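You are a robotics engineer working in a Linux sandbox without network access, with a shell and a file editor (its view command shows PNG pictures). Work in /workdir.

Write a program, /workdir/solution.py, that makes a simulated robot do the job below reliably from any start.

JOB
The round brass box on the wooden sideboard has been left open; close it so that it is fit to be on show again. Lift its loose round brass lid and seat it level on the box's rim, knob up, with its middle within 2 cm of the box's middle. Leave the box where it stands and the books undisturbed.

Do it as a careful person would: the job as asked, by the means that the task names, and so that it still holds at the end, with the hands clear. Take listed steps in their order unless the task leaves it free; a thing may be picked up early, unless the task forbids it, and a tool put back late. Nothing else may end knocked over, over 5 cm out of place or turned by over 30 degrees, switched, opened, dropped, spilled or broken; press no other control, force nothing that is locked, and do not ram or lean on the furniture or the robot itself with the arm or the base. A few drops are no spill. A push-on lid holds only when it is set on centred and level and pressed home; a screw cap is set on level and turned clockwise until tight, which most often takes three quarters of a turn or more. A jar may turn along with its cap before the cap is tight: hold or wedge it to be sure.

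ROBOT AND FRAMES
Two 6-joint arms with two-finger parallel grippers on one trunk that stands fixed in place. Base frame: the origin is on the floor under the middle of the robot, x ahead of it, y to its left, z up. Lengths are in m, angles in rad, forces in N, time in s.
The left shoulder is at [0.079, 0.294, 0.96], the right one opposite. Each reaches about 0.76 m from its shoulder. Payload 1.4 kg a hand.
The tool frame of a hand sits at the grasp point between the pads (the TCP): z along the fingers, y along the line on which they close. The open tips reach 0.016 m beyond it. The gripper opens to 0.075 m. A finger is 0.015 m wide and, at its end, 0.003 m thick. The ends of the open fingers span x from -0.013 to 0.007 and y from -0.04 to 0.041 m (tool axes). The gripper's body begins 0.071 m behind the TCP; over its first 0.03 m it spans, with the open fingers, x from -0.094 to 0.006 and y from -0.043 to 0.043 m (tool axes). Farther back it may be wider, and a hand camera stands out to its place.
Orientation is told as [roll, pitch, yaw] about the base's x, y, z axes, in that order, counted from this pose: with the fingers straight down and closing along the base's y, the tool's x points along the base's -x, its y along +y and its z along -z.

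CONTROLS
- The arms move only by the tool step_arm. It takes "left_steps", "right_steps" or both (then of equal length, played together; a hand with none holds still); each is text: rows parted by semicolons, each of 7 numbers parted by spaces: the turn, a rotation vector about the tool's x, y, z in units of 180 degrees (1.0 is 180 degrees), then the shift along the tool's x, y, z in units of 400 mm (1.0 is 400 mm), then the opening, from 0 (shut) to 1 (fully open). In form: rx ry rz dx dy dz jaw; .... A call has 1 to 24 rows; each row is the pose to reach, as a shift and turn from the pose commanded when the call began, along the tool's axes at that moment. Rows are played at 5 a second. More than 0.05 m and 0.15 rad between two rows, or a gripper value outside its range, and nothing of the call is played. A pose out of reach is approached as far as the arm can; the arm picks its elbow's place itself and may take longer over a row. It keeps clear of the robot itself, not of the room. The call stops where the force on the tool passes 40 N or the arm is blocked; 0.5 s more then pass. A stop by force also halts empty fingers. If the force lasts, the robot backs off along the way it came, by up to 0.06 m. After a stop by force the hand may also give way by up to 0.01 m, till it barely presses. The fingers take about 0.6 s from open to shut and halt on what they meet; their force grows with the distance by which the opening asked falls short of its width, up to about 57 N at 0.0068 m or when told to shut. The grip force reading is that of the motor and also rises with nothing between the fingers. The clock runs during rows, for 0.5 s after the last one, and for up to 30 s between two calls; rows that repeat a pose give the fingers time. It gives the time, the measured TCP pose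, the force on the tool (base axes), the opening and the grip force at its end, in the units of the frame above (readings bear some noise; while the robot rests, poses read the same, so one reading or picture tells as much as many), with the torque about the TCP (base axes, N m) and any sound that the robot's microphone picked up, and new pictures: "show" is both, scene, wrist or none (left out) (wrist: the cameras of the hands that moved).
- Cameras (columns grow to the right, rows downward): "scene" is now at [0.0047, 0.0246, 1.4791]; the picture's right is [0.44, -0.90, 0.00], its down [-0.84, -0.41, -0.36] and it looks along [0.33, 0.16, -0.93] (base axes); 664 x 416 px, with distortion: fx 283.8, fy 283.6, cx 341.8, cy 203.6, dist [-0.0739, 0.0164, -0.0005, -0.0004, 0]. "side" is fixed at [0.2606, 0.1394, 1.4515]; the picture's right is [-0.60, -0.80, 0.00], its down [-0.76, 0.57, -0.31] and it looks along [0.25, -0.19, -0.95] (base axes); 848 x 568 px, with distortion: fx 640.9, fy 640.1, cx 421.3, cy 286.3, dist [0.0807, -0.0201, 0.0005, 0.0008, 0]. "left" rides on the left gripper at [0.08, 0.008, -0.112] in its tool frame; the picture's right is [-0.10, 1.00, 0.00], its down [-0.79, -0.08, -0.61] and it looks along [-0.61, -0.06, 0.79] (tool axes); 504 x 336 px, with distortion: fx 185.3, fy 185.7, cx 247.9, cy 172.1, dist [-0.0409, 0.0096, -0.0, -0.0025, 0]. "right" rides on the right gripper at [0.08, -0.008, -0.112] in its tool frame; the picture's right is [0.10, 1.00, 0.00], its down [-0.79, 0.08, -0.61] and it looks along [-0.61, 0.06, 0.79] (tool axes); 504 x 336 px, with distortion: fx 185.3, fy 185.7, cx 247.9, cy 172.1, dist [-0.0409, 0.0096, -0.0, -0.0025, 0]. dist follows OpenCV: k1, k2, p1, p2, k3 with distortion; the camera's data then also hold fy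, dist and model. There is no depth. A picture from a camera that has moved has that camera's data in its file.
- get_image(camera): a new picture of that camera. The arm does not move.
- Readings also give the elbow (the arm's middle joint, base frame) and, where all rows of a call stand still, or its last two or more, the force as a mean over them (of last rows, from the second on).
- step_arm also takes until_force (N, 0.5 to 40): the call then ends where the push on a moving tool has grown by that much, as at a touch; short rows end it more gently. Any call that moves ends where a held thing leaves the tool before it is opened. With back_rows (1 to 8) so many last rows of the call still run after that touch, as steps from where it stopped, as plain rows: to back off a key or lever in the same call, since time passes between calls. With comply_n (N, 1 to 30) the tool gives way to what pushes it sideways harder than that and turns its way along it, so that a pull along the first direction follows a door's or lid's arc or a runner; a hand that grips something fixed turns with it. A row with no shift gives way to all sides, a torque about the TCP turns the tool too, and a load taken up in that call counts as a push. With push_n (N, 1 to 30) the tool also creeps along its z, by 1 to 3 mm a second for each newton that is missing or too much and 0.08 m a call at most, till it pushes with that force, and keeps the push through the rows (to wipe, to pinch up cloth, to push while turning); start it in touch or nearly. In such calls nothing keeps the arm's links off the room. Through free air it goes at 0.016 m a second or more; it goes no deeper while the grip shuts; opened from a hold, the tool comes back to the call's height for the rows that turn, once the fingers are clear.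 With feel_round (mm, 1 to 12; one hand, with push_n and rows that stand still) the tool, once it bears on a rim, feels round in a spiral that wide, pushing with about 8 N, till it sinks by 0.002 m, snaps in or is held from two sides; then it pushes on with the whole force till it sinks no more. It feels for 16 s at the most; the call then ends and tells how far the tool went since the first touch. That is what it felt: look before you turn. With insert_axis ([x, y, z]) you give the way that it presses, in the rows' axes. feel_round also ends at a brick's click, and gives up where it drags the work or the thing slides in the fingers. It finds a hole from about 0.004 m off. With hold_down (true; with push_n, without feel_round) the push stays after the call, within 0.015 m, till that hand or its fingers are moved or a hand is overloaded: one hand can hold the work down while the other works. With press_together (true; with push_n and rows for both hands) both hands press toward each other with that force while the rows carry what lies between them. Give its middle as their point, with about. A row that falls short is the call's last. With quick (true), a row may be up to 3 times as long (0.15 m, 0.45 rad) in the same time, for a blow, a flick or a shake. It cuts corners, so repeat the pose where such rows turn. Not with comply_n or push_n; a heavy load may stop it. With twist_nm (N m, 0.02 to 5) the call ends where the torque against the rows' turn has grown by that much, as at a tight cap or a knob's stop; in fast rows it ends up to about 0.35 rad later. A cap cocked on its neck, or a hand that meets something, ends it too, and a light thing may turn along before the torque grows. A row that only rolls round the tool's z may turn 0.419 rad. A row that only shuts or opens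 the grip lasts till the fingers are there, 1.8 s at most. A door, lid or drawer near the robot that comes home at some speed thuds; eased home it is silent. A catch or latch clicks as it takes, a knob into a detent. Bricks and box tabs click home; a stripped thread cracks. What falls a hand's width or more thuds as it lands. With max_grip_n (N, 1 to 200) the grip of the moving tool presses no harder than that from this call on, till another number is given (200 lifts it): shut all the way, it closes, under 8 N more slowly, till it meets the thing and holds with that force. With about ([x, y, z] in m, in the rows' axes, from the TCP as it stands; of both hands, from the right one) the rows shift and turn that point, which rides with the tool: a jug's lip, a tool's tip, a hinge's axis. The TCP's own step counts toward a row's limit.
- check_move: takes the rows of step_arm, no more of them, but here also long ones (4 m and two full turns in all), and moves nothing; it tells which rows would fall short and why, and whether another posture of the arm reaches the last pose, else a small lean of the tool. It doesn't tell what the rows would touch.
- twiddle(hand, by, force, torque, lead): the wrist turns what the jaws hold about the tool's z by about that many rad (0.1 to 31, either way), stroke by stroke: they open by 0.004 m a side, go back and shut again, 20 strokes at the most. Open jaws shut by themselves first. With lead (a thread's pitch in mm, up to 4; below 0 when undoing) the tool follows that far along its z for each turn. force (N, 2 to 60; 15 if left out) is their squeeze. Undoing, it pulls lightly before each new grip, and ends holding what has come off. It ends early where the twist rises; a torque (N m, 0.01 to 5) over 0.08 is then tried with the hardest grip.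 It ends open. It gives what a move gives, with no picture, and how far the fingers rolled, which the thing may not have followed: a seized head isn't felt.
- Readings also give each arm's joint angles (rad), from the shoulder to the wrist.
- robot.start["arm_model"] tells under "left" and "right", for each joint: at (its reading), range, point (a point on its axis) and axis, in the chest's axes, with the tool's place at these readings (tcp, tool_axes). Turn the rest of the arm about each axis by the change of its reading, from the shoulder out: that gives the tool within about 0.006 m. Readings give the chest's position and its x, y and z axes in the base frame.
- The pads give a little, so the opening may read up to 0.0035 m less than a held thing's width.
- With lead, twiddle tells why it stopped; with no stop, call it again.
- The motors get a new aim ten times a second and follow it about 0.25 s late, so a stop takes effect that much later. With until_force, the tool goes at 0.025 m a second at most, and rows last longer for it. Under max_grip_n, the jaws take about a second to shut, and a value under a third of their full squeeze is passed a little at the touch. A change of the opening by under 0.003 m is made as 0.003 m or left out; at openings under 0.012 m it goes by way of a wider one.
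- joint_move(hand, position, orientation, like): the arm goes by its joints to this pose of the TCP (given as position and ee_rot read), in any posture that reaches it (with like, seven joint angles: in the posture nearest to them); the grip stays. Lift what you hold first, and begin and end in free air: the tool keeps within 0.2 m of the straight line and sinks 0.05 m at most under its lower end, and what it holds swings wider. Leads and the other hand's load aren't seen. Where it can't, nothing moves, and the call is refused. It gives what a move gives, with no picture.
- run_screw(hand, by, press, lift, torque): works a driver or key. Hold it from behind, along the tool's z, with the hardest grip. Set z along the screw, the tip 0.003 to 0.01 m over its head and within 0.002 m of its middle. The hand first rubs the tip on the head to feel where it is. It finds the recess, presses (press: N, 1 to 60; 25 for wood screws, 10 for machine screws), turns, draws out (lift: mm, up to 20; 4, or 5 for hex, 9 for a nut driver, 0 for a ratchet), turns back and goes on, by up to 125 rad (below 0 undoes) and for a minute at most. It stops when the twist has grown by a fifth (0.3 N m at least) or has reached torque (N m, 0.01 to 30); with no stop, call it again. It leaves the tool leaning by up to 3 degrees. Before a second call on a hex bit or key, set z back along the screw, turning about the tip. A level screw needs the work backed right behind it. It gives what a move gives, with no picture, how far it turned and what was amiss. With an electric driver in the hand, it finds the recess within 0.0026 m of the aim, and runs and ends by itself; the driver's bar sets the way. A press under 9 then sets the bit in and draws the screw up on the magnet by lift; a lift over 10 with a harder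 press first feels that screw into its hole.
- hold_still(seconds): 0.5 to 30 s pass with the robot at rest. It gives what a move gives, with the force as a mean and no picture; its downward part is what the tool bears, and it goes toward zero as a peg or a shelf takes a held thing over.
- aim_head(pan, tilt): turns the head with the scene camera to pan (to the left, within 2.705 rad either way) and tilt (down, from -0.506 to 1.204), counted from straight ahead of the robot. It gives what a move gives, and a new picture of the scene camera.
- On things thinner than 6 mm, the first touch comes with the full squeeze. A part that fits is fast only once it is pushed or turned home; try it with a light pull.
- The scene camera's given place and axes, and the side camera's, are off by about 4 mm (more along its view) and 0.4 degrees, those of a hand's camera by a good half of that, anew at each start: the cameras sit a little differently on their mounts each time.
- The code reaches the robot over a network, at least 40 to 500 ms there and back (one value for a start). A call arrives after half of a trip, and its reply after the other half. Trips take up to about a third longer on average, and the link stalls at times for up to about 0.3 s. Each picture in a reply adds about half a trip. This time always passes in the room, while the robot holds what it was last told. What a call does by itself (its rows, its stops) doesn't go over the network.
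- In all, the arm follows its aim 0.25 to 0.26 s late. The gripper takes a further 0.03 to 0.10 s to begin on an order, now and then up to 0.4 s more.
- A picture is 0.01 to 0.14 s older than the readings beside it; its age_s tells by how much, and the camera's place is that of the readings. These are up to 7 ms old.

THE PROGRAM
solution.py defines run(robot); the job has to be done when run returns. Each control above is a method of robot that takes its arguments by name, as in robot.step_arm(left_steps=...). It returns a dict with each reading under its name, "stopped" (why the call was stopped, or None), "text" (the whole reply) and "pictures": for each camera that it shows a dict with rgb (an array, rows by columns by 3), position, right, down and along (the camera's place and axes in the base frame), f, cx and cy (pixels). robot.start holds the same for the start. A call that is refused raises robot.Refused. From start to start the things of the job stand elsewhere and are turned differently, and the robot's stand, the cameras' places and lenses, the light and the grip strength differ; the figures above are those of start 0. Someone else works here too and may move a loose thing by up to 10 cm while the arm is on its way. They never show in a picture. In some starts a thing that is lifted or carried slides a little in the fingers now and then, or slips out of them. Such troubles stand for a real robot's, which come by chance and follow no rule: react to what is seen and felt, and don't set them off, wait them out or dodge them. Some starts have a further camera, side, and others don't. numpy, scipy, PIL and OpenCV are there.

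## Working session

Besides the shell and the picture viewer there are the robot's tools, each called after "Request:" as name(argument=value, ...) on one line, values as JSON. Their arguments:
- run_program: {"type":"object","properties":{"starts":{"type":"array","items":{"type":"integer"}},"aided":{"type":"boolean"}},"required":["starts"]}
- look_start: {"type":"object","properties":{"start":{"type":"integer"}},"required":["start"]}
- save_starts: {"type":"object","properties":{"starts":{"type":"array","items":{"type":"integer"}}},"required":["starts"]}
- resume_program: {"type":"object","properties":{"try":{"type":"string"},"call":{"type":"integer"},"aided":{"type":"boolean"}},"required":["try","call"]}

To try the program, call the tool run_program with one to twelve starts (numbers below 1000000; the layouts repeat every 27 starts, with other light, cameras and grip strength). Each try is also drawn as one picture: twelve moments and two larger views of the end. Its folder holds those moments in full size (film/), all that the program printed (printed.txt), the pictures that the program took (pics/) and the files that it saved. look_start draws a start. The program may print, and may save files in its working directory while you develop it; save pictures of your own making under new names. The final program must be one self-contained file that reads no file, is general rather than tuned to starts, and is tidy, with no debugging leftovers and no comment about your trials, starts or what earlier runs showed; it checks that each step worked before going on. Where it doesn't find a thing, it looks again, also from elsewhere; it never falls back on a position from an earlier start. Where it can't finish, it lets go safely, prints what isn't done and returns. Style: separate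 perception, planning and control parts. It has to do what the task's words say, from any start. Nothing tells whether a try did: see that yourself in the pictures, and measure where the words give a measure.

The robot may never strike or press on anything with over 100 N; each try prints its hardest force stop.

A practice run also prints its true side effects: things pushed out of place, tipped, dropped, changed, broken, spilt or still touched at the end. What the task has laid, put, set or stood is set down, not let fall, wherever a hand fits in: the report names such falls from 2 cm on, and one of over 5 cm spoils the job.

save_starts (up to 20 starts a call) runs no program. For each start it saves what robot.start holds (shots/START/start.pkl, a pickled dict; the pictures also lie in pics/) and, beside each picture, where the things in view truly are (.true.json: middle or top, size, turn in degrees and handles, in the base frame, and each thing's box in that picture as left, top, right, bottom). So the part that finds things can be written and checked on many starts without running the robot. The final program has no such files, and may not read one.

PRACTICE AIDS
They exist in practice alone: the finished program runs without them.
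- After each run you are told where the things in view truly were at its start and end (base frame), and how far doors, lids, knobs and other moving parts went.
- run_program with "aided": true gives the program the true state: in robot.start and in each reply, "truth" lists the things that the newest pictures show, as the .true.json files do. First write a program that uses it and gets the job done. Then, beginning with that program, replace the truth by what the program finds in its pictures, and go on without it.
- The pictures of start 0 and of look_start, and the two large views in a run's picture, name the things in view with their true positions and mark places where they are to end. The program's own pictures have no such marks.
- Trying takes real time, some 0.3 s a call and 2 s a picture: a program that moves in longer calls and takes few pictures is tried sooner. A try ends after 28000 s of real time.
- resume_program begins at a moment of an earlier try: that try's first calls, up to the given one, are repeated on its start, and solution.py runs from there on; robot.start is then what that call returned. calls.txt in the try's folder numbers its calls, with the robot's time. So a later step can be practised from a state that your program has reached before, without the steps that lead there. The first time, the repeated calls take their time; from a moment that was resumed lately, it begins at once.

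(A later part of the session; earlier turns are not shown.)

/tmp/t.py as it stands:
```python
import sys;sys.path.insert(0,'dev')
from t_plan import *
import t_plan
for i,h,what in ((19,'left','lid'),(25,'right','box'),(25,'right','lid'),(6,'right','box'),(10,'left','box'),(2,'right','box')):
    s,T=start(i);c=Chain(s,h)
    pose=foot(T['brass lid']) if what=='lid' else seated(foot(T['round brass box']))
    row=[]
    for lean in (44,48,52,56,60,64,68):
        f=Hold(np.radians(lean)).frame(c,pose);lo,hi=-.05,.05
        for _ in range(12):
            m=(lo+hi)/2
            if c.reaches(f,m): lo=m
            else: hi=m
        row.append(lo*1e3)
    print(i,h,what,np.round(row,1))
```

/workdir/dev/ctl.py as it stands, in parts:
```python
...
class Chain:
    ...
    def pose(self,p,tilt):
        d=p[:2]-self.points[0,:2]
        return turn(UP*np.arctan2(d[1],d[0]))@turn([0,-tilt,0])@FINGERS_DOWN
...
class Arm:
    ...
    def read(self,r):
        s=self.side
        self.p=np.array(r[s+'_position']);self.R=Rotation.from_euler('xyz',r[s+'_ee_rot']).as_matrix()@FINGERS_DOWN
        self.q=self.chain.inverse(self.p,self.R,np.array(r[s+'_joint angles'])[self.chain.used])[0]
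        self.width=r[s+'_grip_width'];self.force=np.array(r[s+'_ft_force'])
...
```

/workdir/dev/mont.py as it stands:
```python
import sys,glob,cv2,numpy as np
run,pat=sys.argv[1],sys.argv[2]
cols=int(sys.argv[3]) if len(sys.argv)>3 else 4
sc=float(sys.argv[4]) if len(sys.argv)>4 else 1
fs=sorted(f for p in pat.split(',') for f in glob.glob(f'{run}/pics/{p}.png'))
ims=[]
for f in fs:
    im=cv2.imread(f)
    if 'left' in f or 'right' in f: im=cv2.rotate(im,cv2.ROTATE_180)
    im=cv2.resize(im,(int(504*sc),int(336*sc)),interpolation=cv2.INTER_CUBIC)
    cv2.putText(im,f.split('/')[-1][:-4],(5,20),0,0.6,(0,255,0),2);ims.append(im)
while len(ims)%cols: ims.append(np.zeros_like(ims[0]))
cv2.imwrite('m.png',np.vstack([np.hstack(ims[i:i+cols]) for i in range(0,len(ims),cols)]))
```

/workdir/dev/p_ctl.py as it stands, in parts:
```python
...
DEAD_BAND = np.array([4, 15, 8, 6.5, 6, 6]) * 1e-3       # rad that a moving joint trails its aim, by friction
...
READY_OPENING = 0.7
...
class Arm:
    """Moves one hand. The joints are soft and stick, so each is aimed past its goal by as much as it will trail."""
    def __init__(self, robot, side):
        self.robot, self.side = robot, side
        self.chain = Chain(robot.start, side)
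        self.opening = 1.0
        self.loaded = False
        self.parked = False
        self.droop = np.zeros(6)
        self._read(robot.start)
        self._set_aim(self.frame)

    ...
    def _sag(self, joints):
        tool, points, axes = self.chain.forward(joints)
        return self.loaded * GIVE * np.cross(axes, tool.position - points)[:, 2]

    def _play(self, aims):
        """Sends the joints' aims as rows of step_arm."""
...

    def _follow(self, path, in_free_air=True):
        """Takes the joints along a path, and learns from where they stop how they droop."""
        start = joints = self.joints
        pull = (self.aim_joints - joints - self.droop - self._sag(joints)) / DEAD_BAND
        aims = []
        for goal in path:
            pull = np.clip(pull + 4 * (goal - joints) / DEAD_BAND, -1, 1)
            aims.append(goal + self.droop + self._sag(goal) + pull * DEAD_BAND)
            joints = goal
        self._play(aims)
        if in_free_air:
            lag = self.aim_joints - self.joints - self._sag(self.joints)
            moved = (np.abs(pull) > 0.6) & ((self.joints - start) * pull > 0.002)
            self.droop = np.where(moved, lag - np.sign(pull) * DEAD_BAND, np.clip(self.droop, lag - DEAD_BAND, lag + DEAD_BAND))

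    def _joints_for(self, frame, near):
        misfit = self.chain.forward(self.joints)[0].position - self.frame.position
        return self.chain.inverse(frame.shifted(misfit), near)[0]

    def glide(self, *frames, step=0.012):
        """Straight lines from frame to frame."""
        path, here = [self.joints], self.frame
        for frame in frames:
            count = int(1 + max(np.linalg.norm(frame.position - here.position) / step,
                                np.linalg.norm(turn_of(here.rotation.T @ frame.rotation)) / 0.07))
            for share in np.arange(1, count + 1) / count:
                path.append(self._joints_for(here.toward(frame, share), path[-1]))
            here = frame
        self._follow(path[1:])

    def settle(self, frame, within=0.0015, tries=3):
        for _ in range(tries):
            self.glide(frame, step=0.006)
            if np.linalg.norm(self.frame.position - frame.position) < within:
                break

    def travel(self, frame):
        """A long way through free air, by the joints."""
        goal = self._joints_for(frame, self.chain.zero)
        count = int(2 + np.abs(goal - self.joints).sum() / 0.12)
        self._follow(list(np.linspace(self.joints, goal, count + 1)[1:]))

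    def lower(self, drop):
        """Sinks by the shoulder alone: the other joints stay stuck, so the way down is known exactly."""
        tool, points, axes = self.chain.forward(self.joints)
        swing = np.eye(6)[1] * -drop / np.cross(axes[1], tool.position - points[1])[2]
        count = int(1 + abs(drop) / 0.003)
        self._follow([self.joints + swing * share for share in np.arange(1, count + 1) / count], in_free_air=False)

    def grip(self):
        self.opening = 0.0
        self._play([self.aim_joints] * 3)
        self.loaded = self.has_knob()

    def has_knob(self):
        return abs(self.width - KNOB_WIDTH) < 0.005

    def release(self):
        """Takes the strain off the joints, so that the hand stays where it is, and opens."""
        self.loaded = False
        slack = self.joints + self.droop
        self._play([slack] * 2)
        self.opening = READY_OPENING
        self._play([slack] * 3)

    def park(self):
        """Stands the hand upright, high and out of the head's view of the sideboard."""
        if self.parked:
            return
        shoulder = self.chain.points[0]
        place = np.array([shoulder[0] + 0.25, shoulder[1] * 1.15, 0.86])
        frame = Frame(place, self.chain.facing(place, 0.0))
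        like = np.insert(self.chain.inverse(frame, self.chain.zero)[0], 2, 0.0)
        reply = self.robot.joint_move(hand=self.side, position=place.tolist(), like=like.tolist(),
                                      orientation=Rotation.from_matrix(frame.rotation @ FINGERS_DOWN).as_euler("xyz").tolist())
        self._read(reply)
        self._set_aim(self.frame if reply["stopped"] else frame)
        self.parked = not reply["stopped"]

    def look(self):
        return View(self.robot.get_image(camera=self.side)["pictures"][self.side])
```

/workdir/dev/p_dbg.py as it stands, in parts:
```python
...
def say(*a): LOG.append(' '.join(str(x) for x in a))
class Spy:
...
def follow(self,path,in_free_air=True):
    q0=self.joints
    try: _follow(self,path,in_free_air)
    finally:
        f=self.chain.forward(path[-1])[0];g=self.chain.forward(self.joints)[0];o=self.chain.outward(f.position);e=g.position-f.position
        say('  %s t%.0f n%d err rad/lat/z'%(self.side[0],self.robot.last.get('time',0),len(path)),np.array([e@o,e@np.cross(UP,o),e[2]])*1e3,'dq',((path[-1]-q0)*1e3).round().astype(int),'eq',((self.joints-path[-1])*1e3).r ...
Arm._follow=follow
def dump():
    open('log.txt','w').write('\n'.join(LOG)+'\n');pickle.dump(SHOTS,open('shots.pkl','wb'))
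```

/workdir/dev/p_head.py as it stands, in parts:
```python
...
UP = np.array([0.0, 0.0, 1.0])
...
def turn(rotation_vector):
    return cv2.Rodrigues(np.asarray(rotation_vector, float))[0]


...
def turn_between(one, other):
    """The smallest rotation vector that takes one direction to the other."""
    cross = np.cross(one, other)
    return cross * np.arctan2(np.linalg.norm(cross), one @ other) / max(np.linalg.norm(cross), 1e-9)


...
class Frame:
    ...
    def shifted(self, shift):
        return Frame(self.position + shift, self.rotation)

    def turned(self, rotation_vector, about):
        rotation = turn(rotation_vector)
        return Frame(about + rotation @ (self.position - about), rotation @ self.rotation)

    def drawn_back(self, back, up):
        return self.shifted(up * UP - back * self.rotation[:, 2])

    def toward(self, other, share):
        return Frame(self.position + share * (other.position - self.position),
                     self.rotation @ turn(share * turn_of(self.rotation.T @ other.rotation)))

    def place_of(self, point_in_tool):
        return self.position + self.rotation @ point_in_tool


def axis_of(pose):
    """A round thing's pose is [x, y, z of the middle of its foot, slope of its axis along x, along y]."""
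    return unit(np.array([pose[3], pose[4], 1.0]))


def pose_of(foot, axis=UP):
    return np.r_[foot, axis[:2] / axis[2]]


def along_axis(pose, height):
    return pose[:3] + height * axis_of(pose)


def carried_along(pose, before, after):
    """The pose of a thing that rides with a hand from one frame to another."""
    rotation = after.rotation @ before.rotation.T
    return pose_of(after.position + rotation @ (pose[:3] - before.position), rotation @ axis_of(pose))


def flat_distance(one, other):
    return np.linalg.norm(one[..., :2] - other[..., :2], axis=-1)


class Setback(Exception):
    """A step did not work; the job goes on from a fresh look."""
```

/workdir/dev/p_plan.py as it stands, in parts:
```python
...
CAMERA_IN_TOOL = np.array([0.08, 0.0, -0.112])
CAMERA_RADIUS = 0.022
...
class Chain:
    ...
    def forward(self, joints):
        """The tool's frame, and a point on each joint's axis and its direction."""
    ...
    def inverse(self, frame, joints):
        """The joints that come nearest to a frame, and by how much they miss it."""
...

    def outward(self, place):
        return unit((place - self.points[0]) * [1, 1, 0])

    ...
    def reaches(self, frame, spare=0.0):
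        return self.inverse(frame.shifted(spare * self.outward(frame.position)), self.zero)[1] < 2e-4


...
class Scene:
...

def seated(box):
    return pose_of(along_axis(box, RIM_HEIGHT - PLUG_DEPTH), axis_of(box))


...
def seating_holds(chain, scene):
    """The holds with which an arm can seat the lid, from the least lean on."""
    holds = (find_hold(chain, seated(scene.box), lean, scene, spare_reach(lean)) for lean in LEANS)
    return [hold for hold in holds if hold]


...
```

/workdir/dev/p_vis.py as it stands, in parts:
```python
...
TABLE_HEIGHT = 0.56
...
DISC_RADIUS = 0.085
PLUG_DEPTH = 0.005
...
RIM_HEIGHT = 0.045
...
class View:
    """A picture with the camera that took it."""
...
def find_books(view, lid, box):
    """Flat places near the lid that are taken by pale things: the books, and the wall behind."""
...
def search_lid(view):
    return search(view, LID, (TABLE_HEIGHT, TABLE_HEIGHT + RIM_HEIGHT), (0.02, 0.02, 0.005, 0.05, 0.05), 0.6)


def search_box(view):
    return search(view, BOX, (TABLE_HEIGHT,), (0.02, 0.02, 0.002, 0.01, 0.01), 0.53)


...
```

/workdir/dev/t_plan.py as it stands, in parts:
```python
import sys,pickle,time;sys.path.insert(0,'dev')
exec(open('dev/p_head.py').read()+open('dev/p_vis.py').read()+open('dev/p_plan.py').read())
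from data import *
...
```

```bash
cd /workdir && cat runs/011_start19/log.txt | cut -c1-260; python dev/mont.py runs/011_start19 '*side,*right' 2 1.5
```

```text
time: 1.2
left_position: [0.3105, 0.3451, 0.8588]
left_ee_rot: [-0.003, 0.007, 0.176]
left_ft_force: [4.0, 1.7, -0.7]
left_moment: [-0.03, 0.01, -0.05]
left_grip_width: 0.075
left_finger_force: 0.0
left_joint angles: [-0.18, 0.22, 0.0, 2.08, 0.848, 1.567, -0.005]
left_elbow: [0.137, 0.3141, 1.2181]
right_position: [0.3554, -0.1731, 0.8449]
right_ee_rot: [0.009, -0.003, 0.0]
right_ft_force: [0.8, 0.2, 0.2]
right_moment: [0.02, 0.02, 0.01]
right_grip_width: 0.075
right_finger_force: 0.0
right_joint angles: [0.354, 0.45, 0.0, 1.822, 0.864, 1.564, 0.354]
right_elbow: [0.1861, -0.253, 1.1981]
chest position: [-0.0, -0.0, 0.96]
chest axes: [[1.0, 0.0, 0.0], [0.0, 1.0, 0.0], [0.0, 0.0, 1.0]]
head pan, tilt: [0.152, 1.035]
lag [  1.5 -10.2   7.2  -3.6   3.8   4.9]
time: 2.5
left_position: [0.3104, 0.3446, 0.8588]
left_ee_rot: [-0.003, 0.009, 0.174]
left_ft_force: [3.3, 0.9, -0.1]
left_moment: [-0.05, 0.03, 0.0]
left_grip_width: 0.075
left_finger_force: 0.1
left_joint angles: [-0.18, 0.222, 0.0, 2.08, 0.848, 1.567, -0.005]
left_elbow: [0.137, 0.3141, 1.2181]
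right_position: [0.312, -0.3453, 0.8585]
right_ee_rot: [-0.006, 0.002, -0.176]
right_ft_force: [6.1, 0.4, -0.1]
right_moment: [-0.08, 0.01, -0.08]
right_grip_width: 0.075
right_finger_force: 0.0
right_joint angles: [-0.175, 0.222, 0.0, 2.08, 0.843, 1.576, 0.002]
right_elbow: [0.1372, -0.3139, 1.2181]
chest position: [-0.0, -0.0, 0.96]
chest axes: [[1.0, -0.0001, 0.0], [0.0001, 1.0, 0.0], [0.0, 0.0, 1.0]]
head pan, tilt: [0.152, 1.035]
lag [ -2.8 -12.1   7.6   1.1  -5.2  -1.8]
  r t11 n37 err rad/lat/z [0.4 1.5 0.5] dq [  813  1132  -865 -1492    -5    -2] eq [ 1 -1 -5 10 -5 -2] droop [ -1   1   5 -10   5   2] el 1.21 fk [ 0.3 -0.3  0.6] w 0.075
  r t12 n1 err rad/lat/z [-0.3 -3.   0. ] dq [-2  0  3 -7  4  2] eq [ -2   1   5 -12  10  -2] droop [ 1  1  5  2 -5  2] el 1.22 fk [ 0.7 -0.8  0.4] w 0.075
  r t13 n1 err rad/lat/z [-2.2  1.9 -3.6] dq [  1   0  -6  12 -11   1] eq [ 1  2  6  0 -5  6] droop [ 1  1 -1  2  1 -4] el 1.22 fk [-0.4  0.  -0.5] w 0.075
  r t14 n1 err rad/lat/z [0.3 0.7 1. ] dq [ 1  0 -5 -3  7 -5] eq [ 1 -2  0  1 -2 -5] droop [ 1  1 -1  1  3  2] el 1.21 fk [ 0.4 -0.1  1. ] w 0.075
  r t17 n10 err rad/lat/z [-3.1 -0.9 -4.7] dq [  -2  204 -170  -32    1    5] eq [0 2 6 3 6 3] droop [ 1 -1 -7 -2  3 -2] el 1.05 fk [-0.5 -0.2 -0.4] w 0.075
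z 0.66 cam [491.6  19.2 621.2] [-4.8, -3.4, 5.2]
  r t18 n3 err rad/lat/z [3.  0.4 4.8] dq [  1  77 -84  -5  -5  -3] eq [ 1 -2 -5 -7  2  0] droop [ 1  1 -3  6  1 -1] el 0.96 fk [ 0.1 -0.2  0.3] w 0.075
z 0.64 cam [495.4  23.4 605.3] [-5.1, -4.0, 4.5]
  r t19 n3 err rad/lat/z [-1.1 -0.1 -1.4] dq [ -2  44 -45  15  -2   0] eq [ 0 -2  3  6 -2 -3] droop [ 1  3 -6  0  3  2] el 0.92 fk [-0.3  0.   0. ] w 0.075
z 0.63 cam [493.1  19.7 593.1] [-6.1, -4.4, 5.4]
  r t20 n1 err rad/lat/z [0.3 0.  1. ] dq [  1  23 -27  -3   2   3] eq [ 1 -2  3 -4  5  5] droop [ 1  5 -9  4  3 -3] el 0.89 fk [ 0.6 -0.5  0.9] w 0.075
z 0.625 cam [492.4  22.3 588. ] [-8.6, -6.8, 7.7]
  r t21 n1 err rad/lat/z [-1.6  0.3 -2.1] dq [ -3  23 -30  10  -6  -5] eq [ 1  0  5  0 -1 -7] droop [  1   4 -14   4   3   4] el 0.87 fk [-0.4 -0.  -0.5] w 0.075
z 0.62 cam [493.1  19.3 583.1] [-6.2, -3.4, 6.1]
  r t22 n1 err rad/lat/z [2.7 0.3 4.2] dq [  1  27 -36   4   2   7] eq [ 1 -3 -6  0  3  3] droop [ 1  7 -8  4  3  1] el 0.83 fk [ 0.6 -0.1  0.9] w 0.075
z 0.615 cam [494.4  23.4 580. ] [-9.4, -5.8, 8.9]
  r t23 n2 err rad/lat/z [ 3.3 -0.3  5.6] dq [ -2  24 -26  11  -4  -3] eq [  0 -10  -7  18   3   2] droop [  1  17  -1 -14   1  -2] el 0.79 fk [ 0.2 -0.1  0.5] w 0.075
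z 0.61 cam [496.5  23.1 579.3] [-7.0, -5.5, 10.1]
  r t24 n2 err rad/lat/z [ 6.6  0.6 12. ] dq [  0  35 -23 -13  -2  -2] eq [  0 -19  -5  11  -5   0] droop [  1  36   4 -25   5  -2] el 0.77 fk [ 0.2 -0.5  0.2] w 0.075
z 0.605 cam [499.1  25.7 578.8] [-8.9, -7.0, 14.1]
  r t26 n4 err rad/lat/z [ 8.8 -0.3 15.3] dq [  0  46 -30  -2   4   0] eq [  0 -27 -13  34   3   0] droop [  1  63  16 -59   2  -2] el 0.72 fk [-0.1 -0.   0.3] w 0.075
z 0.6 cam [500.9  25.9 577.6] [-12.8, -10.1, 23.9]
  r t27 n4 err rad/lat/z [ 9.1  0.5 17.9] dq [  1  55 -28 -22  -2   0] eq [  1 -43   3  43   2   0] droop [   1  105   14 -102    2   -2] el 0.70 fk [ 0.2 -0.2 -0.1] w 0.075
z 0.595 cam [500.3  26.9 576.7] [-12.9, -9.1, 31.4]
[505.4  21.  576.5]
  r t30 n9 err rad/lat/z [-20.5  -1.  -54.2] dq [  -2 -451  514  -66   -2    0] eq [  -2  111   13 -105   -4   -2] droop [ 3 -5  1  2  6 -2] el 1.23 fk [0.  0.1 0.6] w 0.075
time: 33.4
left_position: [0.3094, 0.3448, 0.8588]
left_ee_rot: [-0.003, 0.009, 0.174]
left_ft_force: [2.7, 0.1, -0.8]
left_moment: [-0.03, 0.02, 0.01]
left_grip_width: 0.075
left_finger_force: 0.0
left_joint angles: [-0.18, 0.218, 0.0, 2.084, 0.848, 1.567, -0.005]
left_elbow: [0.136, 0.3139, 1.2179]
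right_position: [0.6675, 0.1461, 1.1241]
right_ee_rot: [-3.129, -0.954, -2.522]
right_ft_force: [-1.8, -2.2, -0.4]
right_moment: [0.11, 0.0, 0.03]
right_grip_width: 0.075
right_finger_force: 0.0
right_joint angles: [0.634, 1.407, 0.0, 0.332, -0.784, 1.571, -0.009]
right_elbow: [0.286, -0.1341, 1.0028]
right joints allow a turn about the tool's z of: [0.0, -0.175]
chest position: [0.0001, 0.0001, 0.96]
chest axes: [[1.0, 0.0, 0.0], [0.0, 1.0, 0.0], [0.0, 0.0, 1.0]]
head pan, tilt: [0.152, 1.035]
time: 35.5
left_position: [0.3094, 0.3448, 0.8588]
left_ee_rot: [-0.003, 0.009, 0.174]
left_ft_force: [2.3, 0.3, 0.2]
left_moment: [0.01, 0.03, 0.02]
left_grip_width: 0.075
left_finger_force: 0.1
left_joint angles: [-0.18, 0.218, 0.0, 2.084, 0.848, 1.567, -0.005]
left_elbow: [0.136, 0.3139, 1.2179]
right_position: [0.3102, -0.3461, 0.8592]
right_ee_rot: [-0.007, 0.007, -0.171]
right_ft_force: [-0.2, 0.5, 0.1]
right_moment: [0.03, 0.04, 0.02]
right_grip_width: 0.075
right_finger_force: 0.1
right_joint angles: [-0.176, 0.22, 0.0, 2.08, 0.848, 1.578, -0.005]
right_elbow: [0.1359, -0.3141, 1.2181]
chest position: [0.0001, 0.0001, 0.96]
chest axes: [[1.0, -0.0001, 0.0], [0.0001, 1.0, 0.0], [0.0, 0.0, 1.0]]
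head pan, tilt: [0.152, 1.035]
```

View /workdir/m.png

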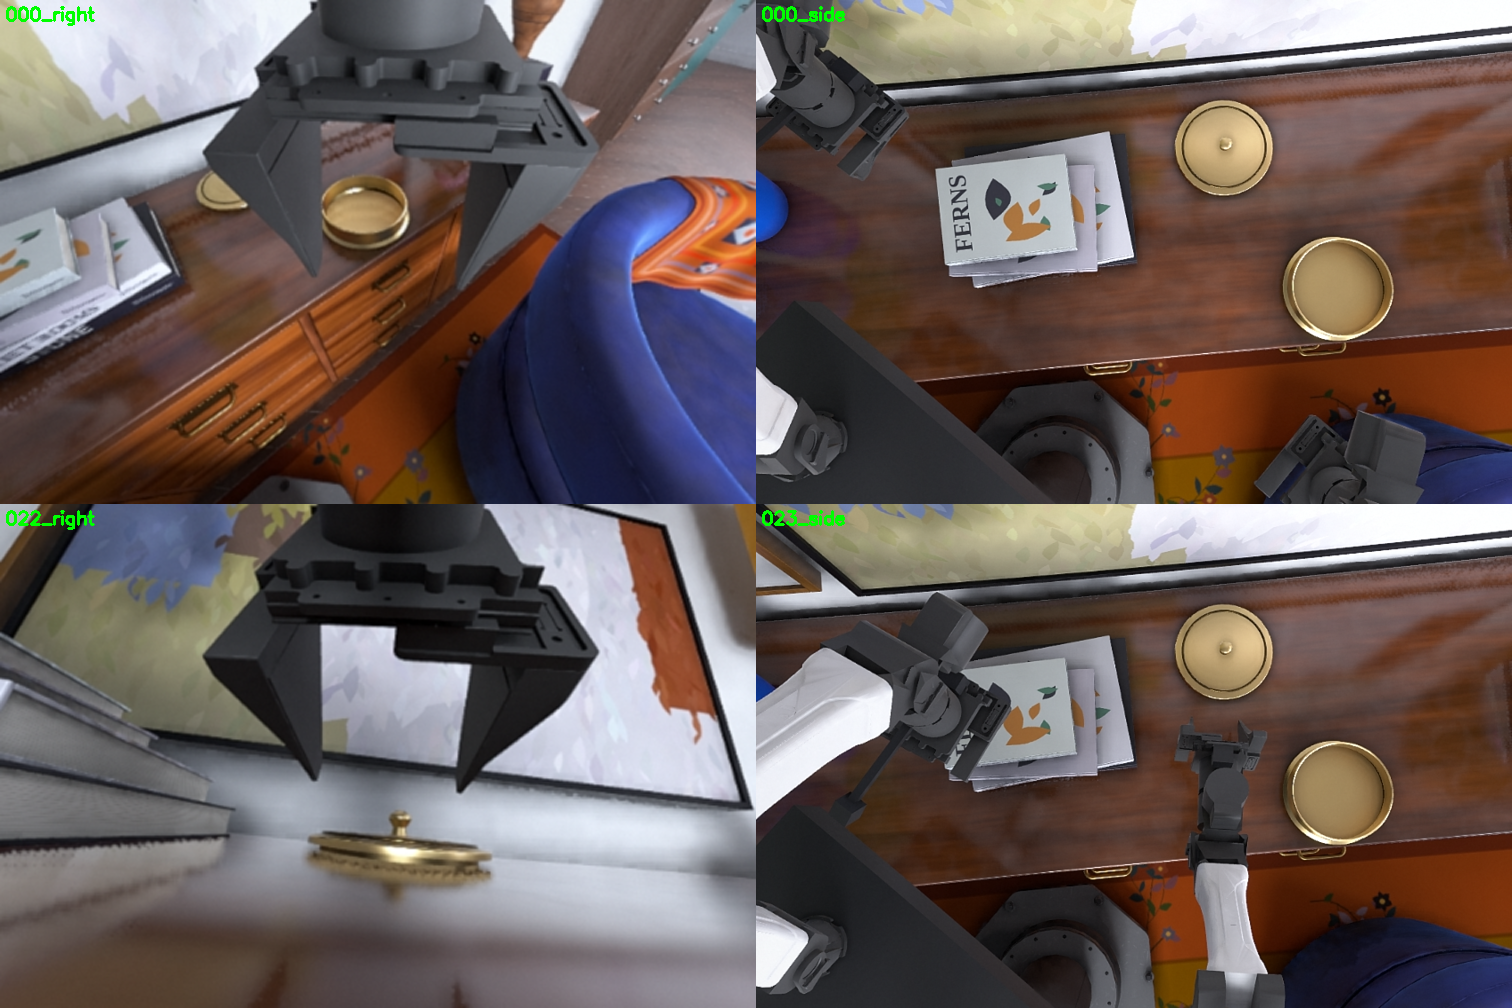

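```bash
cd /workdir
python - <<'E'
s=open('dev/p_ctl.py').read()
s=s.replace('''        self.droop = np.zeros(6)
''','''        self.droop, self.band = np.zeros(6), DEAD_BAND
''')
a=s.index("    def _follow(");b=s.index("    def glide(")
s=s[:a]+'''    def _follow(self, path, in_free_air=True):
        """Takes the joints along a path, and learns from where they stop how far they trail."""
        start = joints = self.joints
        slack = self.aim_joints - joints - self.droop - self._sag(joints)
        pull = np.clip(slack / self.band, -1, 1)
        aims = []
        for goal in path:
            pull = np.clip(pull + 3 * (goal - joints) / self.band, -1, 1)
            aims.append(goal + self.droop + self._sag(goal) + pull * self.band)
            joints = goal
        self._play(aims + aims[-1:])
        if in_free_air:
            moved = (np.abs(pull) > 0.99) & ((self.joints - start) * pull > 0.004)
            short = np.clip(path[-1] - self.joints, -0.012, 0.012) * moved
            self.droop = self.droop + 0.2 * short
            self.band = np.clip(self.band + 0.2 * short * pull, 0.4 * DEAD_BAND, 2 * DEAD_BAND)

'''+s[b:]
s=s.replace("self._joints_for(here.toward(frame, share), path[-1])","self.chain.inverse(here.toward(frame, share), path[-1])[0]")
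s=s.replace("self._joints_for(frame, self.chain.zero)","self.chain.inverse(frame, self.chain.zero)[0]")
a=s.index("    def settle(");b=s.index("    def travel(")
s=s[:a]+'''    def nudge(self, frame):
        """Closes a gap of a few mm across the fingers with base and wrist, which stick least."""
        across = frame.rotation[:, :2].T
        for _ in range(3):
            gap = across @ (frame.position - self.frame.position)
            if np.linalg.norm(gap) < 0.0015:
                break
            tool, points, axes = self.chain.forward(self.joints)
            goal = self.joints.copy()
            goal[[0, 3]] += np.linalg.solve(across @ np.cross(axes, tool.position - points)[[0, 3]].T, gap)
            self._follow([goal])

'''+s[b:]
a=s.index("    def lower(");b=s.index("    def grip(")
s=s[:a]+'''    def set_down(self, drop):
        """Sinks by the shoulder alone, which keeps the way down exact, until the load rests on something."""
        for attempt in range(5):
            height = self.frame.position[2]
            depths = np.linspace(0, drop, int(2 + drop / 0.003))[1:]
            self._follow([self.chain.raised(self.joints, -depth) for depth in depths], in_free_air=False)
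            if attempt and height - self.frame.position[2] < 0.0015:
                return
            drop = 0.005
        raise Setback("the lid met nothing to rest on")

'''+s[b:]
open('dev/p_ctl.py','w').write(s)
s=open('dev/p_plan.py').read()
s=s.replace('''    def outward(self, place):''','''    def raised(self, joints, rise):
        """The joints after the shoulder alone has raised the tool."""
        tool, points, axes = self.forward(joints)
        return joints + np.eye(6)[1] * rise / np.cross(axes[1], tool.position - points[1])[2]

    def above(self, frame, rise):
        return self.forward(self.raised(self.inverse(frame, self.zero)[0], rise))[0]

    def outward(self, place):''')
s=s.replace('''def seated(box):
    return pose_of(along_axis(box, RIM_HEIGHT - PLUG_DEPTH), axis_of(box))
''','''def mouth_of(box):
    """The lid's pose as its plug dips into the box."""
    return pose_of(along_axis(box, RIM_HEIGHT - 0.0015), axis_of(box))
''').replace("seated(scene.box)","mouth_of(scene.box)")
s+='''def landing_frame(chain, hand, lid, target, swing):
    """The frame in which a hand brings the lid, as it now holds it, to a target: as level as the arm can."""
    axis = axis_of(target)
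    level = hand.turned(turn_between(axis_of(lid), axis), lid[:3]).shifted(target[:3] - lid[:3])
    sideways = turn(swing * UP) @ np.cross(UP, chain.outward(target[:3]))
    level = level.turned(axis * (turn_between(level.rotation[:, 1], sideways) @ axis), target[:3])
    for slant in sorted(np.radians(np.arange(-12, 12.5, 0.5)), key=abs):
        frame = level.turned(slant * sideways, target[:3])
        if frame.place_of(CAMERA_IN_TOOL)[2] > TABLE_HEIGHT + CAMERA_RADIUS and chain.reaches(frame):
            return frame
    raise Setback("the lid cannot be brought there as it is held")


def carry_path(hand, lid, hover, box):
    """Straight up, then across; high enough for the box's rim before the lid comes near it."""
    lifted = hand.shifted((0.025 + DISC_RADIUS * np.hypot(*lid[3:])) * UP)
    way = flat_distance(hand.position, hover.position)
    share = np.clip((flat_distance(lid, box) - 2 * DISC_RADIUS - 0.03) / max(way, 0.01), 0, 1)
    risen = lifted.toward(hover, share)
    return lifted, risen.shifted(max(hover.position[2] + 0.005 - risen.position[2], 0) * UP), hover


'''
open('dev/p_plan.py','w').write(s)
E
cat > dev/p_job.py <<'E'
# ----------------------------------------------------------------------------- the job

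HEAD_AIMS = ((0.15, 1.05), (0.45, 1.2), (-0.2, 1.1), (0.15, 0.8))
LOOKOUT = (0.04, 0.06)      # how far back along the fingers and up a hand stands to look at a thing
MOST_ROUNDS = 10


class Job:
    def __init__(self, robot):
        self.robot = robot
        self.arms = {side: Arm(robot, side) for side in ("left", "right")}
        self.chains = {side: arm.chain for side, arm in self.arms.items()}
        self.scene = None
        self.head_error = np.zeros(5)

    def survey(self):
        """Finds lid, box and books with the head, the hands out of the way."""
        for arm in self.arms.values():
            arm.park()
        for pan, tilt in HEAD_AIMS:
            view = View(self.robot.aim_head(pan=pan, tilt=tilt)["pictures"]["scene"])
            lid, box = search_lid(view), search_box(view)
            if lid is not None and box is None and self.scene and flat_distance(lid, self.scene.box) < 2 * DISC_RADIUS:
                box = self.scene.box + self.head_error
            if lid is not None and box is not None:
                books = find_books(view, lid, box)
                self.scene = Scene(lid - self.head_error, box - self.head_error, books - self.head_error[:2])
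                return
        raise Setback("the lid or the box is not to be seen")

    def bring_out(self, side):
        for other, arm in self.arms.items():
            if other != side:
                arm.park()
        return self.arms[side]

    def inspect(self, arm, hold, pose):
        """Takes the hand's camera to where it has a good view of a thing."""
        lookout = hold.frame(arm.chain, pose_of(pose[:3])).drawn_back(*LOOKOUT)
        if arm.parked:
            arm.travel(lookout)
        else:
            height = max(lookout.position[2], arm.frame.position[2])
            arm.glide(*(frame.shifted((height - frame.position[2]) * UP) for frame in (arm.frame, lookout)), lookout, step=0.025)
        return arm.look()

    def inspect_box(self, arm, hold):
        old = self.scene
        view = self.inspect(arm, hold, mouth_of(old.box))
        lid = measure_lid(view, old.lid) if flat_distance(old.lid, old.box) < 2 * DISC_RADIUS else None
        box = measure_box(view, old.box, lid)
        if box is None:
            raise Setback("the box is not where it was seen")
        self.scene = replace(old, box=box)

    def inspect_lid(self, arm, hold):
        lid = measure_lid(self.inspect(arm, hold, self.scene.lid), self.scene.lid)
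        if lid is None:
            raise Setback("the lid is not where it was seen")
        self.scene = replace(self.scene, lid=lid)

    def choose_move(self):
        """Plans until the hand that is to work has seen for itself what the plan rests on."""
        seen = set()
        while True:
            move = plan_move(self.chains, self.scene)
            arm = self.bring_out(move.side)
            if move.spot is None and ("box", move.side) not in seen:
                seen.add(("box", move.side))
                self.inspect_box(arm, move.leave)
            elif ("lid", move.side) not in seen:
                seen.add(("lid", move.side))
                self.inspect_lid(arm, move.take)
            else:
                return move

    def take(self, arm, hold):
        """Closes in on the knob, looking again on the way, and grips it."""
        arm.opening = READY_OPENING
        for back, up in ((0.025, 0.02), (0.0, 0.0)):
            arm.glide(hold.frame(arm.chain, self.scene.lid).drawn_back(back, up), step=0.008)
            lid = measure_lid(arm.look(), self.scene.lid)
            if lid is None or np.linalg.norm(lid[:3] - self.scene.lid[:3]) > 0.012:
                raise Setback("the lid has moved")
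            self.scene = replace(self.scene, lid=lid)
        arm.nudge(hold.frame(arm.chain, self.scene.lid))
        arm.grip()
        if not arm.loaded:
            raise Setback("the fingers missed the knob")

    def watch_lid(self, arm, lid, hand):
        """Where the lid is now, given where it was when the hand stood in another frame."""
        view = arm.look()
        lid = measure_lid(view, carried_along(lid, hand, arm.frame)) if arm.has_knob() else None
        if lid is None:
            raise Setback("the lid has slipped")
        return lid, arm.frame, view

    def carry(self, arm, target, swing):
        lid, hand = self.scene.lid, arm.frame
        hover = arm.chain.above(landing_frame(arm.chain, hand, lid, target, swing), 0.022)
        arm.glide(*carry_path(hand, lid, hover, self.scene.box))
        return self.watch_lid(arm, lid, hand)

    def put_aside(self, arm, move):
        spot = pose_of(np.r_[move.spot[:2], self.scene.box[2]])
        lid, hand, _ = self.carry(arm, spot, move.leave.swing)
        arm.set_down(lid[2] - spot[2])
        self.let_go(arm)

    def seat(self, arm, move):
        """Centres the lid over the box by sight and lowers it in."""
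        lid, hand, view = self.carry(arm, mouth_of(self.scene.box), move.leave.swing)
        for attempt in range(6):
            box = measure_box(view, self.scene.box, lid)
            if box is None:
                raise Setback("the box is not under the lid")
            mouth = mouth_of(box)
            gap = lid[2] - mouth[2]
            entering = carried_along(lid, arm.chain.forward(arm.joints)[0], arm.chain.forward(arm.chain.raised(arm.joints, -gap))[0])
            if attempt and flat_distance(entering, mouth) < 0.0008 + 0.0003 * attempt:
                break
            arm.glide(arm.chain.above(landing_frame(arm.chain, hand, lid, mouth, move.leave.swing), 0.014), step=0.005)
            lid, hand, view = self.watch_lid(arm, lid, hand)
        arm.set_down(lid[2] - mouth[2] + PLUG_DEPTH)
        self.scene = replace(self.scene, lid=mouth, box=box)
        self.let_go(arm)

    def let_go(self, arm):
        arm.release()
        arm.glide(arm.frame.drawn_back(0.012, 0.012), arm.frame.drawn_back(*LOOKOUT))

    def is_closed(self, arm):
        view = arm.look()
        lid = measure_lid(view, self.scene.lid)
        box = None if lid is None else measure_box(view, self.scene.box, lid)
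        return box is not None and sits_home(lid, box)

    def back_off(self):
        for arm in self.arms.values():
            if not arm.parked:
                self.let_go(arm)

    def run(self):
        for _ in range(MOST_ROUNDS):
            try:
                self.survey()
                move = self.choose_move()
                arm = self.arms[move.side]
                self.take(arm, move.take)
                if move.spot is not None:
                    self.put_aside(arm, move)
                    continue
                self.seat(arm, move)
                if self.is_closed(arm):
                    arm.park()
                    return True
                print("The lid does not sit home yet.")
            except Setback as setback:
                print(f"Starting over: {setback}.")
                self.back_off()
        return False


def run(robot):
    if Job(robot).run():
        print("The box is closed.")
    else:
        print("Not done: the lid is not seated on the box.")
E
cat >> dev/p_vis.py <<'E'
def sits_home(lid, box):
    offset = lid[:3] - along_axis(box, RIM_HEIGHT - PLUG_DEPTH)
    rise = offset @ axis_of(box)
    slant = np.linalg.norm(turn_between(axis_of(lid), axis_of(box)))
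    return np.linalg.norm(offset) < 0.006 and rise < 0.0025 and slant < np.radians(2.2)


E
cat >> dev/p_dbg.py <<'E'
def tfoot(n):
    t=TRUTH[n];return np.r_[t['centre'][:2],t['centre'][2]-(0.0205 if 'lid' in n else 0.0225)]
CTX={}
_look=Arm.look
def look(self):
    r=self.robot.get_image(camera=self.side)
    import inspect as I
    tag='/'.join(f.function for f in I.stack()[1:4] if f.function not in('run','wrapped'))
    SHOTS.append(dict(tag=tag,side=self.side,pic=r['pictures'][self.side],lid=TRUTH.get('brass lid'),box=TRUTH.get('round brass box'),hand=(self.frame.position,self.frame.rotation),joints=self.joints,width=self.width,fits=[]))
    CTX['arm']=self
    say('LOOK',len(SHOTS)-1,tag,'lean %.1f'%np.degrees(np.arccos(-self.frame.rotation[2,2])))
    if TRUTH: say('   true lid',tfoot('brass lid')*1e3,'tilt',TRUTH['brass lid']['tilt'],'box',tfoot('round brass box')*1e3,'off',(tfoot('brass lid')-tfoot('round brass box'))*1e3-[0,0,40])
    return View(r['pictures'][self.side])
Arm.look=look
_ml,_mb=measure_lid,measure_box
def report(name,guess,p,extra):
    SHOTS[-1]['fits'].append((name,guess,p,extra))
    if p is None: say('   %s NOT FOUND'%name)
    else: say('   %s'%name,p[:3]*1e3,'slope',np.degrees(p[3:]),'from guess',(p-guess)[:3]*1e3,*(('err',(p[:3]-tfoot(name))*1e3) if TRUTH else ()))
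def measure_lid(view,guess,*a,**k):
    p=_ml(view,guess,*a,**k);report('brass lid',guess,p,None)
    return pose_of(tfoot('brass lid')) if USE_TRUTH else p
def measure_box(view,guess,lid=None,*a,**k):
    p=_mb(view,guess,lid,*a,**k);report('round brass box',guess,p,lid)
    return pose_of(tfoot('round brass box')) if USE_TRUTH else p
_plan=plan_move
def plan_move(chains,scene):
    m=_plan(chains,scene);say('PLAN %s take %.0f/%.0f leave %.0f/%.0f'%(m.side,*np.degrees([m.take.lean,m.take.swing,m.leave.lean,m.leave.swing])),'' if m.spot is None else m.spot[:2]*1e3,'lid',scene.lid[:3]*1e3,'box',scene.box[:3]*1e3);return m
_print=print
def print(*a): say('PRINT',*a);_print(*a)
if 'run' in globals():
    _run=run
    def run(robot):
        try: _run(Spy(robot))
        finally: dump()
E
cat > dev/build.sh <<'E'
#!/bin/bash
# build.sh final | dbg [settings]
cd /workdir
cat dev/p_head.py dev/p_vis.py dev/p_plan.py dev/p_ctl.py dev/p_job.py > solution.py
if [ "$1" = dbg ]; then { cat dev/p_dbg.py; echo "USE_TRUTH=False"; echo "$2"; } >> solution.py; fi
python -c "import ast;ast.parse(open('solution.py').read())"
E
chmod +x dev/build.sh; sed -i 's/seated(/mouth_of(/' /tmp/t.py; dev/build.sh dbg "USE_TRUTH=True;MOST_ROUNDS=3"
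```

```text
(no output)
```

Request:
run_program(starts=[2,22], aided=true)

```text
start 2: the program ran to its end; ended at 51 s after 30 calls; force stops 0; side effects: none; picture: runs/012_start2/film.png
truly, at the start (base frame, m): brass lid middle [0.47, 0.166, 0.58], turned 45.0 degrees; round brass box middle [0.694, -0.035, 0.582], turned 14.0 degrees; Ferns book middle [0.265, 0.385, 0.651], turned -43.0 degrees; Paper book middle [0.269, 0.361, 0.626], turned -48.0 degrees; Quiet Rooms book middle [0.304, 0.354, 0.601], turned -39.0 degrees; Stone book middle [0.318, 0.354, 0.574], turned -45.0 degrees; far top sideboard drawer middle [0.401, 0.249, 0.426], slid to 0.0 (shut 0.0, open 0.3)
truly, at the end (base frame, m): brass lid middle [0.695, -0.035, 0.62], turned 18.0 degrees; round brass box middle [0.694, -0.035, 0.582], turned 14.0 degrees; Ferns book middle [0.265, 0.385, 0.651], turned -43.0 degrees; Paper book middle [0.269, 0.361, 0.626], turned -48.0 degrees; Quiet Rooms book middle [0.304, 0.354, 0.601], turned -39.0 degrees; Stone book middle [0.318, 0.354, 0.574], turned -45.0 degrees
truly, parts that move: far top sideboard drawer slides from 0 (shut) to 300 (open) mm: 0 at the start, 0 to 0 on the way, 0 at the end; near top sideboard drawer slides from 0 (shut) to 300 (open) mm: 0 at the start, 0 to 0 on the way, 0 at the end; far middle sideboard drawer slides from 0 (shut) to 300 (open) mm: 0 at the start, 0 to 0 on the way, 0 at the end; near middle sideboard drawer slides from 0 (shut) to 300 (open) mm: 0 at the start, 0 to 0 on the way, 0 at the end
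The box is closed.

start 22: the program ran to its end; ended at 74 s after 54 calls; force stops 0; side effects: none; picture: runs/012_start22/film.png
truly, at the start (base frame, m): brass lid middle [0.507, 0.266, 0.58], turned -137.0 degrees; round brass box middle [0.584, 0.041, 0.582], turned -149.0 degrees; Ferns book middle [0.218, 0.433, 0.651], turned -43.0 degrees; Paper book middle [0.221, 0.408, 0.626], turned -48.0 degrees; Quiet Rooms book middle [0.257, 0.401, 0.601], turned -39.0 degrees; Stone book middle [0.271, 0.401, 0.574], turned -45.0 degrees; far top sideboard drawer middle [0.401, 0.249, 0.426], slid to 0.0 (shut 0.0, open 0.3)
truly, at the end (base frame, m): brass lid middle [0.582, 0.042, 0.62], turned -159.0 degrees; round brass box middle [0.584, 0.041, 0.582], turned -149.0 degrees; Ferns book middle [0.218, 0.433, 0.651], turned -43.0 degrees; Paper book middle [0.221, 0.408, 0.626], turned -48.0 degrees; Quiet Rooms book middle [0.257, 0.401, 0.601], turned -39.0 degrees; Stone book middle [0.271, 0.401, 0.574], turned -45.0 degrees
truly, parts that move: far top sideboard drawer slides from 0 (shut) to 300 (open) mm: 0 at the start, 0 to 0 on the way, 0 at the end; near top sideboard drawer slides from 0 (shut) to 300 (open) mm: 0 at the start, 0 to 0 on the way, 0 at the end; far middle sideboard drawer slides from 0 (shut) to 300 (open) mm: 0 at the start, 0 to 0 on the way, 0 at the end; near middle sideboard drawer slides from 0 (shut) to 300 (open) mm: 0 at the start, 0 to 0 on the way, 0 at the end
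The lid does not sit home yet.
The box is closed.
```

```bash
cd /workdir
sed -i "s/,'fk',(g.position-self.frame.position)\*1e3//" dev/p_dbg.py
sed 's/ fk \[[^]]*\]//; s/  */ /g' runs/012_start2/log.txt | cut -c1-200; cat > dev/show.py <<'E'
import sys,pickle,cv2,numpy as np
ims=[]
for a in sys.argv[3:]:
    run,idx=a.split(':');S=pickle.load(open(f'runs/{run}/shots.pkl','rb'))
    for i in (range(len(S)) if idx=='' else map(int,idx.split(','))):
        im=cv2.rotate(np.ascontiguousarray(S[i]['pic']['rgb'][:,:,::-1]),cv2.ROTATE_180)
        im=cv2.resize(im[100:],None,fx=float(sys.argv[2]),fy=float(sys.argv[2]),interpolation=cv2.INTER_CUBIC)
        cv2.putText(im,f"{run} {i} {S[i]['tag']}",(5,20),0,0.6,(0,255,0),2);ims.append(im)
c=int(sys.argv[1])
while len(ims)%c: ims.append(np.zeros_like(ims[0]))
cv2.imwrite('m.png',np.vstack([np.hstack(ims[i:i+c]) for i in range(0,len(ims),c)]))
E
python dev/show.py 2 2 012_start2:
```

```text
PLAN right take 54/0 leave 54/0 lid [469.2 168.2 559. ] box [691.5 -33. 559.9]
 r t12 n31 err rad/lat/z [-2.1 -0.2 -2. ] dq [ 576 1023 -899 -1068 -7 -2] eq [-2 -2 12 -7 -7 -3] droop [ 0 0 -2 1 1 1] el 1.20 w 0.075
LOOK 0 inspect/inspect_box/choose_move lean 53.8
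 true lid [470. 166. 559.5] tilt 0 box [694. -35. 559.5] off [-224. 201. -40.]
 round brass box [699.5 -28.8 563.6] slope [-0.9 0.9] from guess [8. 4.3 3.7] err [5.5 6.2 4.1]
PLAN right take 54/0 leave 54/0 lid [469.2 168.2 559. ] box [694. -35. 559.5]
 r t17 n15 err rad/lat/z [-0.4 1.2 -2.6] dq [ 455 -57 377 -323 7 3] eq [ 2 7 -3 -2 2 3] droop [ 0 0 -2 2 1 0] el 1.57 w 0.075
LOOK 1 inspect/inspect_lid/choose_move lean 54.0
 true lid [470. 166. 559.5] tilt 0 box [694. -35. 559.5] off [-224. 201. -40.]
 brass lid NOT FOUND
PLAN right take 54/0 leave 54/0 lid [470. 166. 559.5] box [694. -35. 559.5]
 r t20 n6 err rad/lat/z [ 0.6 -0.3 -1.1] dq [ -6 176 -165 -13 -2 -3] eq [-1 5 -8 5 -2 2] droop [ 0 -1 -1 2 1 0] el 1.40 w 0.0531
LOOK 2 take lean 53.9
 true lid [470. 166. 559.5] tilt 0 box [694. -35. 559.5] off [-224. 201. -40.]
 brass lid [472.9 177.6 566.2] slope [-1.2 -0.6] from guess [ 2.9 11.6 6.7] err [ 2.9 11.6 6.7]
 r t22 n5 err rad/lat/z [ 1.2 -0.1 2.3] dq [ 1 170 -240 68 2 -2] eq [ 1 -4 4 -7 3 -2] droop [ 0 0 -1 3 0 0] el 1.16 w 0.0531
LOOK 3 take lean 54.4
 true lid [470. 166. 559.5] tilt 0 box [694. -35. 559.5] off [-224. 201. -40.]
 brass lid NOT FOUND
 r t24 n1 err rad/lat/z [1.6 1.1 1.5] dq [ 1 0 0 12 0 0] eq [ 2 0 -1 -7 2 0] droop [ 0 0 -1 5 0 0] el 1.16 w 0.0531
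 r t25 n1 err rad/lat/z [ 3.1 -0.2 2.6] dq [-2 0 0 11 0 0] eq [ -1 0 -13 10 -2 0] droop [ 0 0 -1 3 0 0] el 1.15 w 0.0531
 r t26 n1 err rad/lat/z [2.1 1.3 2. ] dq [ 1 0 0 14 0 0] eq [ 2 0 0 -12 0 0] droop [ 0 0 -1 3 0 0] el 1.15 w 0.0531
 r t36 n30 err rad/lat/z [-0.7 0.5 1.1] dq [-454 158 -659 468 3 2] eq [ 2 -20 40 -23 6 1] droop [ 0 3 -4 5 -1 0] el 0.53 w 0.0201
LOOK 4 watch_lid/carry/seat lean 55.9
 true lid [708. -34. 629.5] tilt 2 box [694. -35. 559.5] off [14. 1. 30.]
 brass lid [713.8 -26.9 634.3] slope [-3.2 -0.7] from guess [9.6 3.4 7.3] err [5.8 7.1 4.8]
 round brass box NOT FOUND
 r t38 n3 err rad/lat/z [-2.6 0.6 -3.6] dq [ 7 -25 124 -120 2 3] eq [1 2 1 9 1 0] droop [ 0 2 -4 3 -1 0] el 0.65 w 0.0201
LOOK 5 watch_lid/seat lean 56.3
 true lid [698. -36. 611.5] tilt 3 box [694. -35. 559.5] off [ 4. -1. 12.]
 brass lid [702.4 -25.8 617.4] slope [-3.6 -0.8] from guess [4.9 7.2 4.7] err [ 4.4 10.2 5.9]
 round brass box NOT FOUND
 r t39 n2 err rad/lat/z [-2.2 -1.3 -3.4] dq [ 5 -8 12 -23 4 2] eq [-3 3 1 5 -2 0] droop [ 0 2 -4 2 -1 0] el 0.67 w 0.0201
LOOK 6 watch_lid/seat lean 57.0
 true lid [699. -34. 613.5] tilt 3 box [694. -35. 559.5] off [ 5. 1. 14.]
 brass lid [703.1 -23.5 620.2] slope [-4.2 -1.1] from guess [4.1 9.8 6.2] err [ 4.1 10.5 6.7]
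 round brass box NOT FOUND
 r t42 n6 err rad/lat/z [1.8 0.4 3.6] dq [ 0 23 0 0 0 0] eq [ 0 -9 14 -17 -2 2] droop [ 0 2 -4 2 -1 0] el 0.68 w 0.0201
 r t43 n2 err rad/lat/z [2.2 1. 4.3] dq [0 8 0 0 0 0] eq [ 2 -6 -2 1 2 0] droop [ 0 2 -4 2 -1 0] el 0.68 w 0.0201
 r t49 n8 err rad/lat/z [-0.2 -0.1 -2.7] dq [ 0 -426 563 -139 -1 0] eq [ 0 7 -4 -1 1 0] droop [ 0 0 -4 2 -1 0] el 1.24 w 0.0531
LOOK 7 is_closed lean 56.6
 true lid [695. -35. 599.5] tilt 0 box [694. -35. 559.5] off [1. 0. 0.]
 brass lid [700.1 -28.2 604.4] slope [-1.4 0.4] from guess [6.1 6.8 1.4] err [5.1 6.8 4.9]
 round brass box NOT FOUND
PRINT The box is closed.
```

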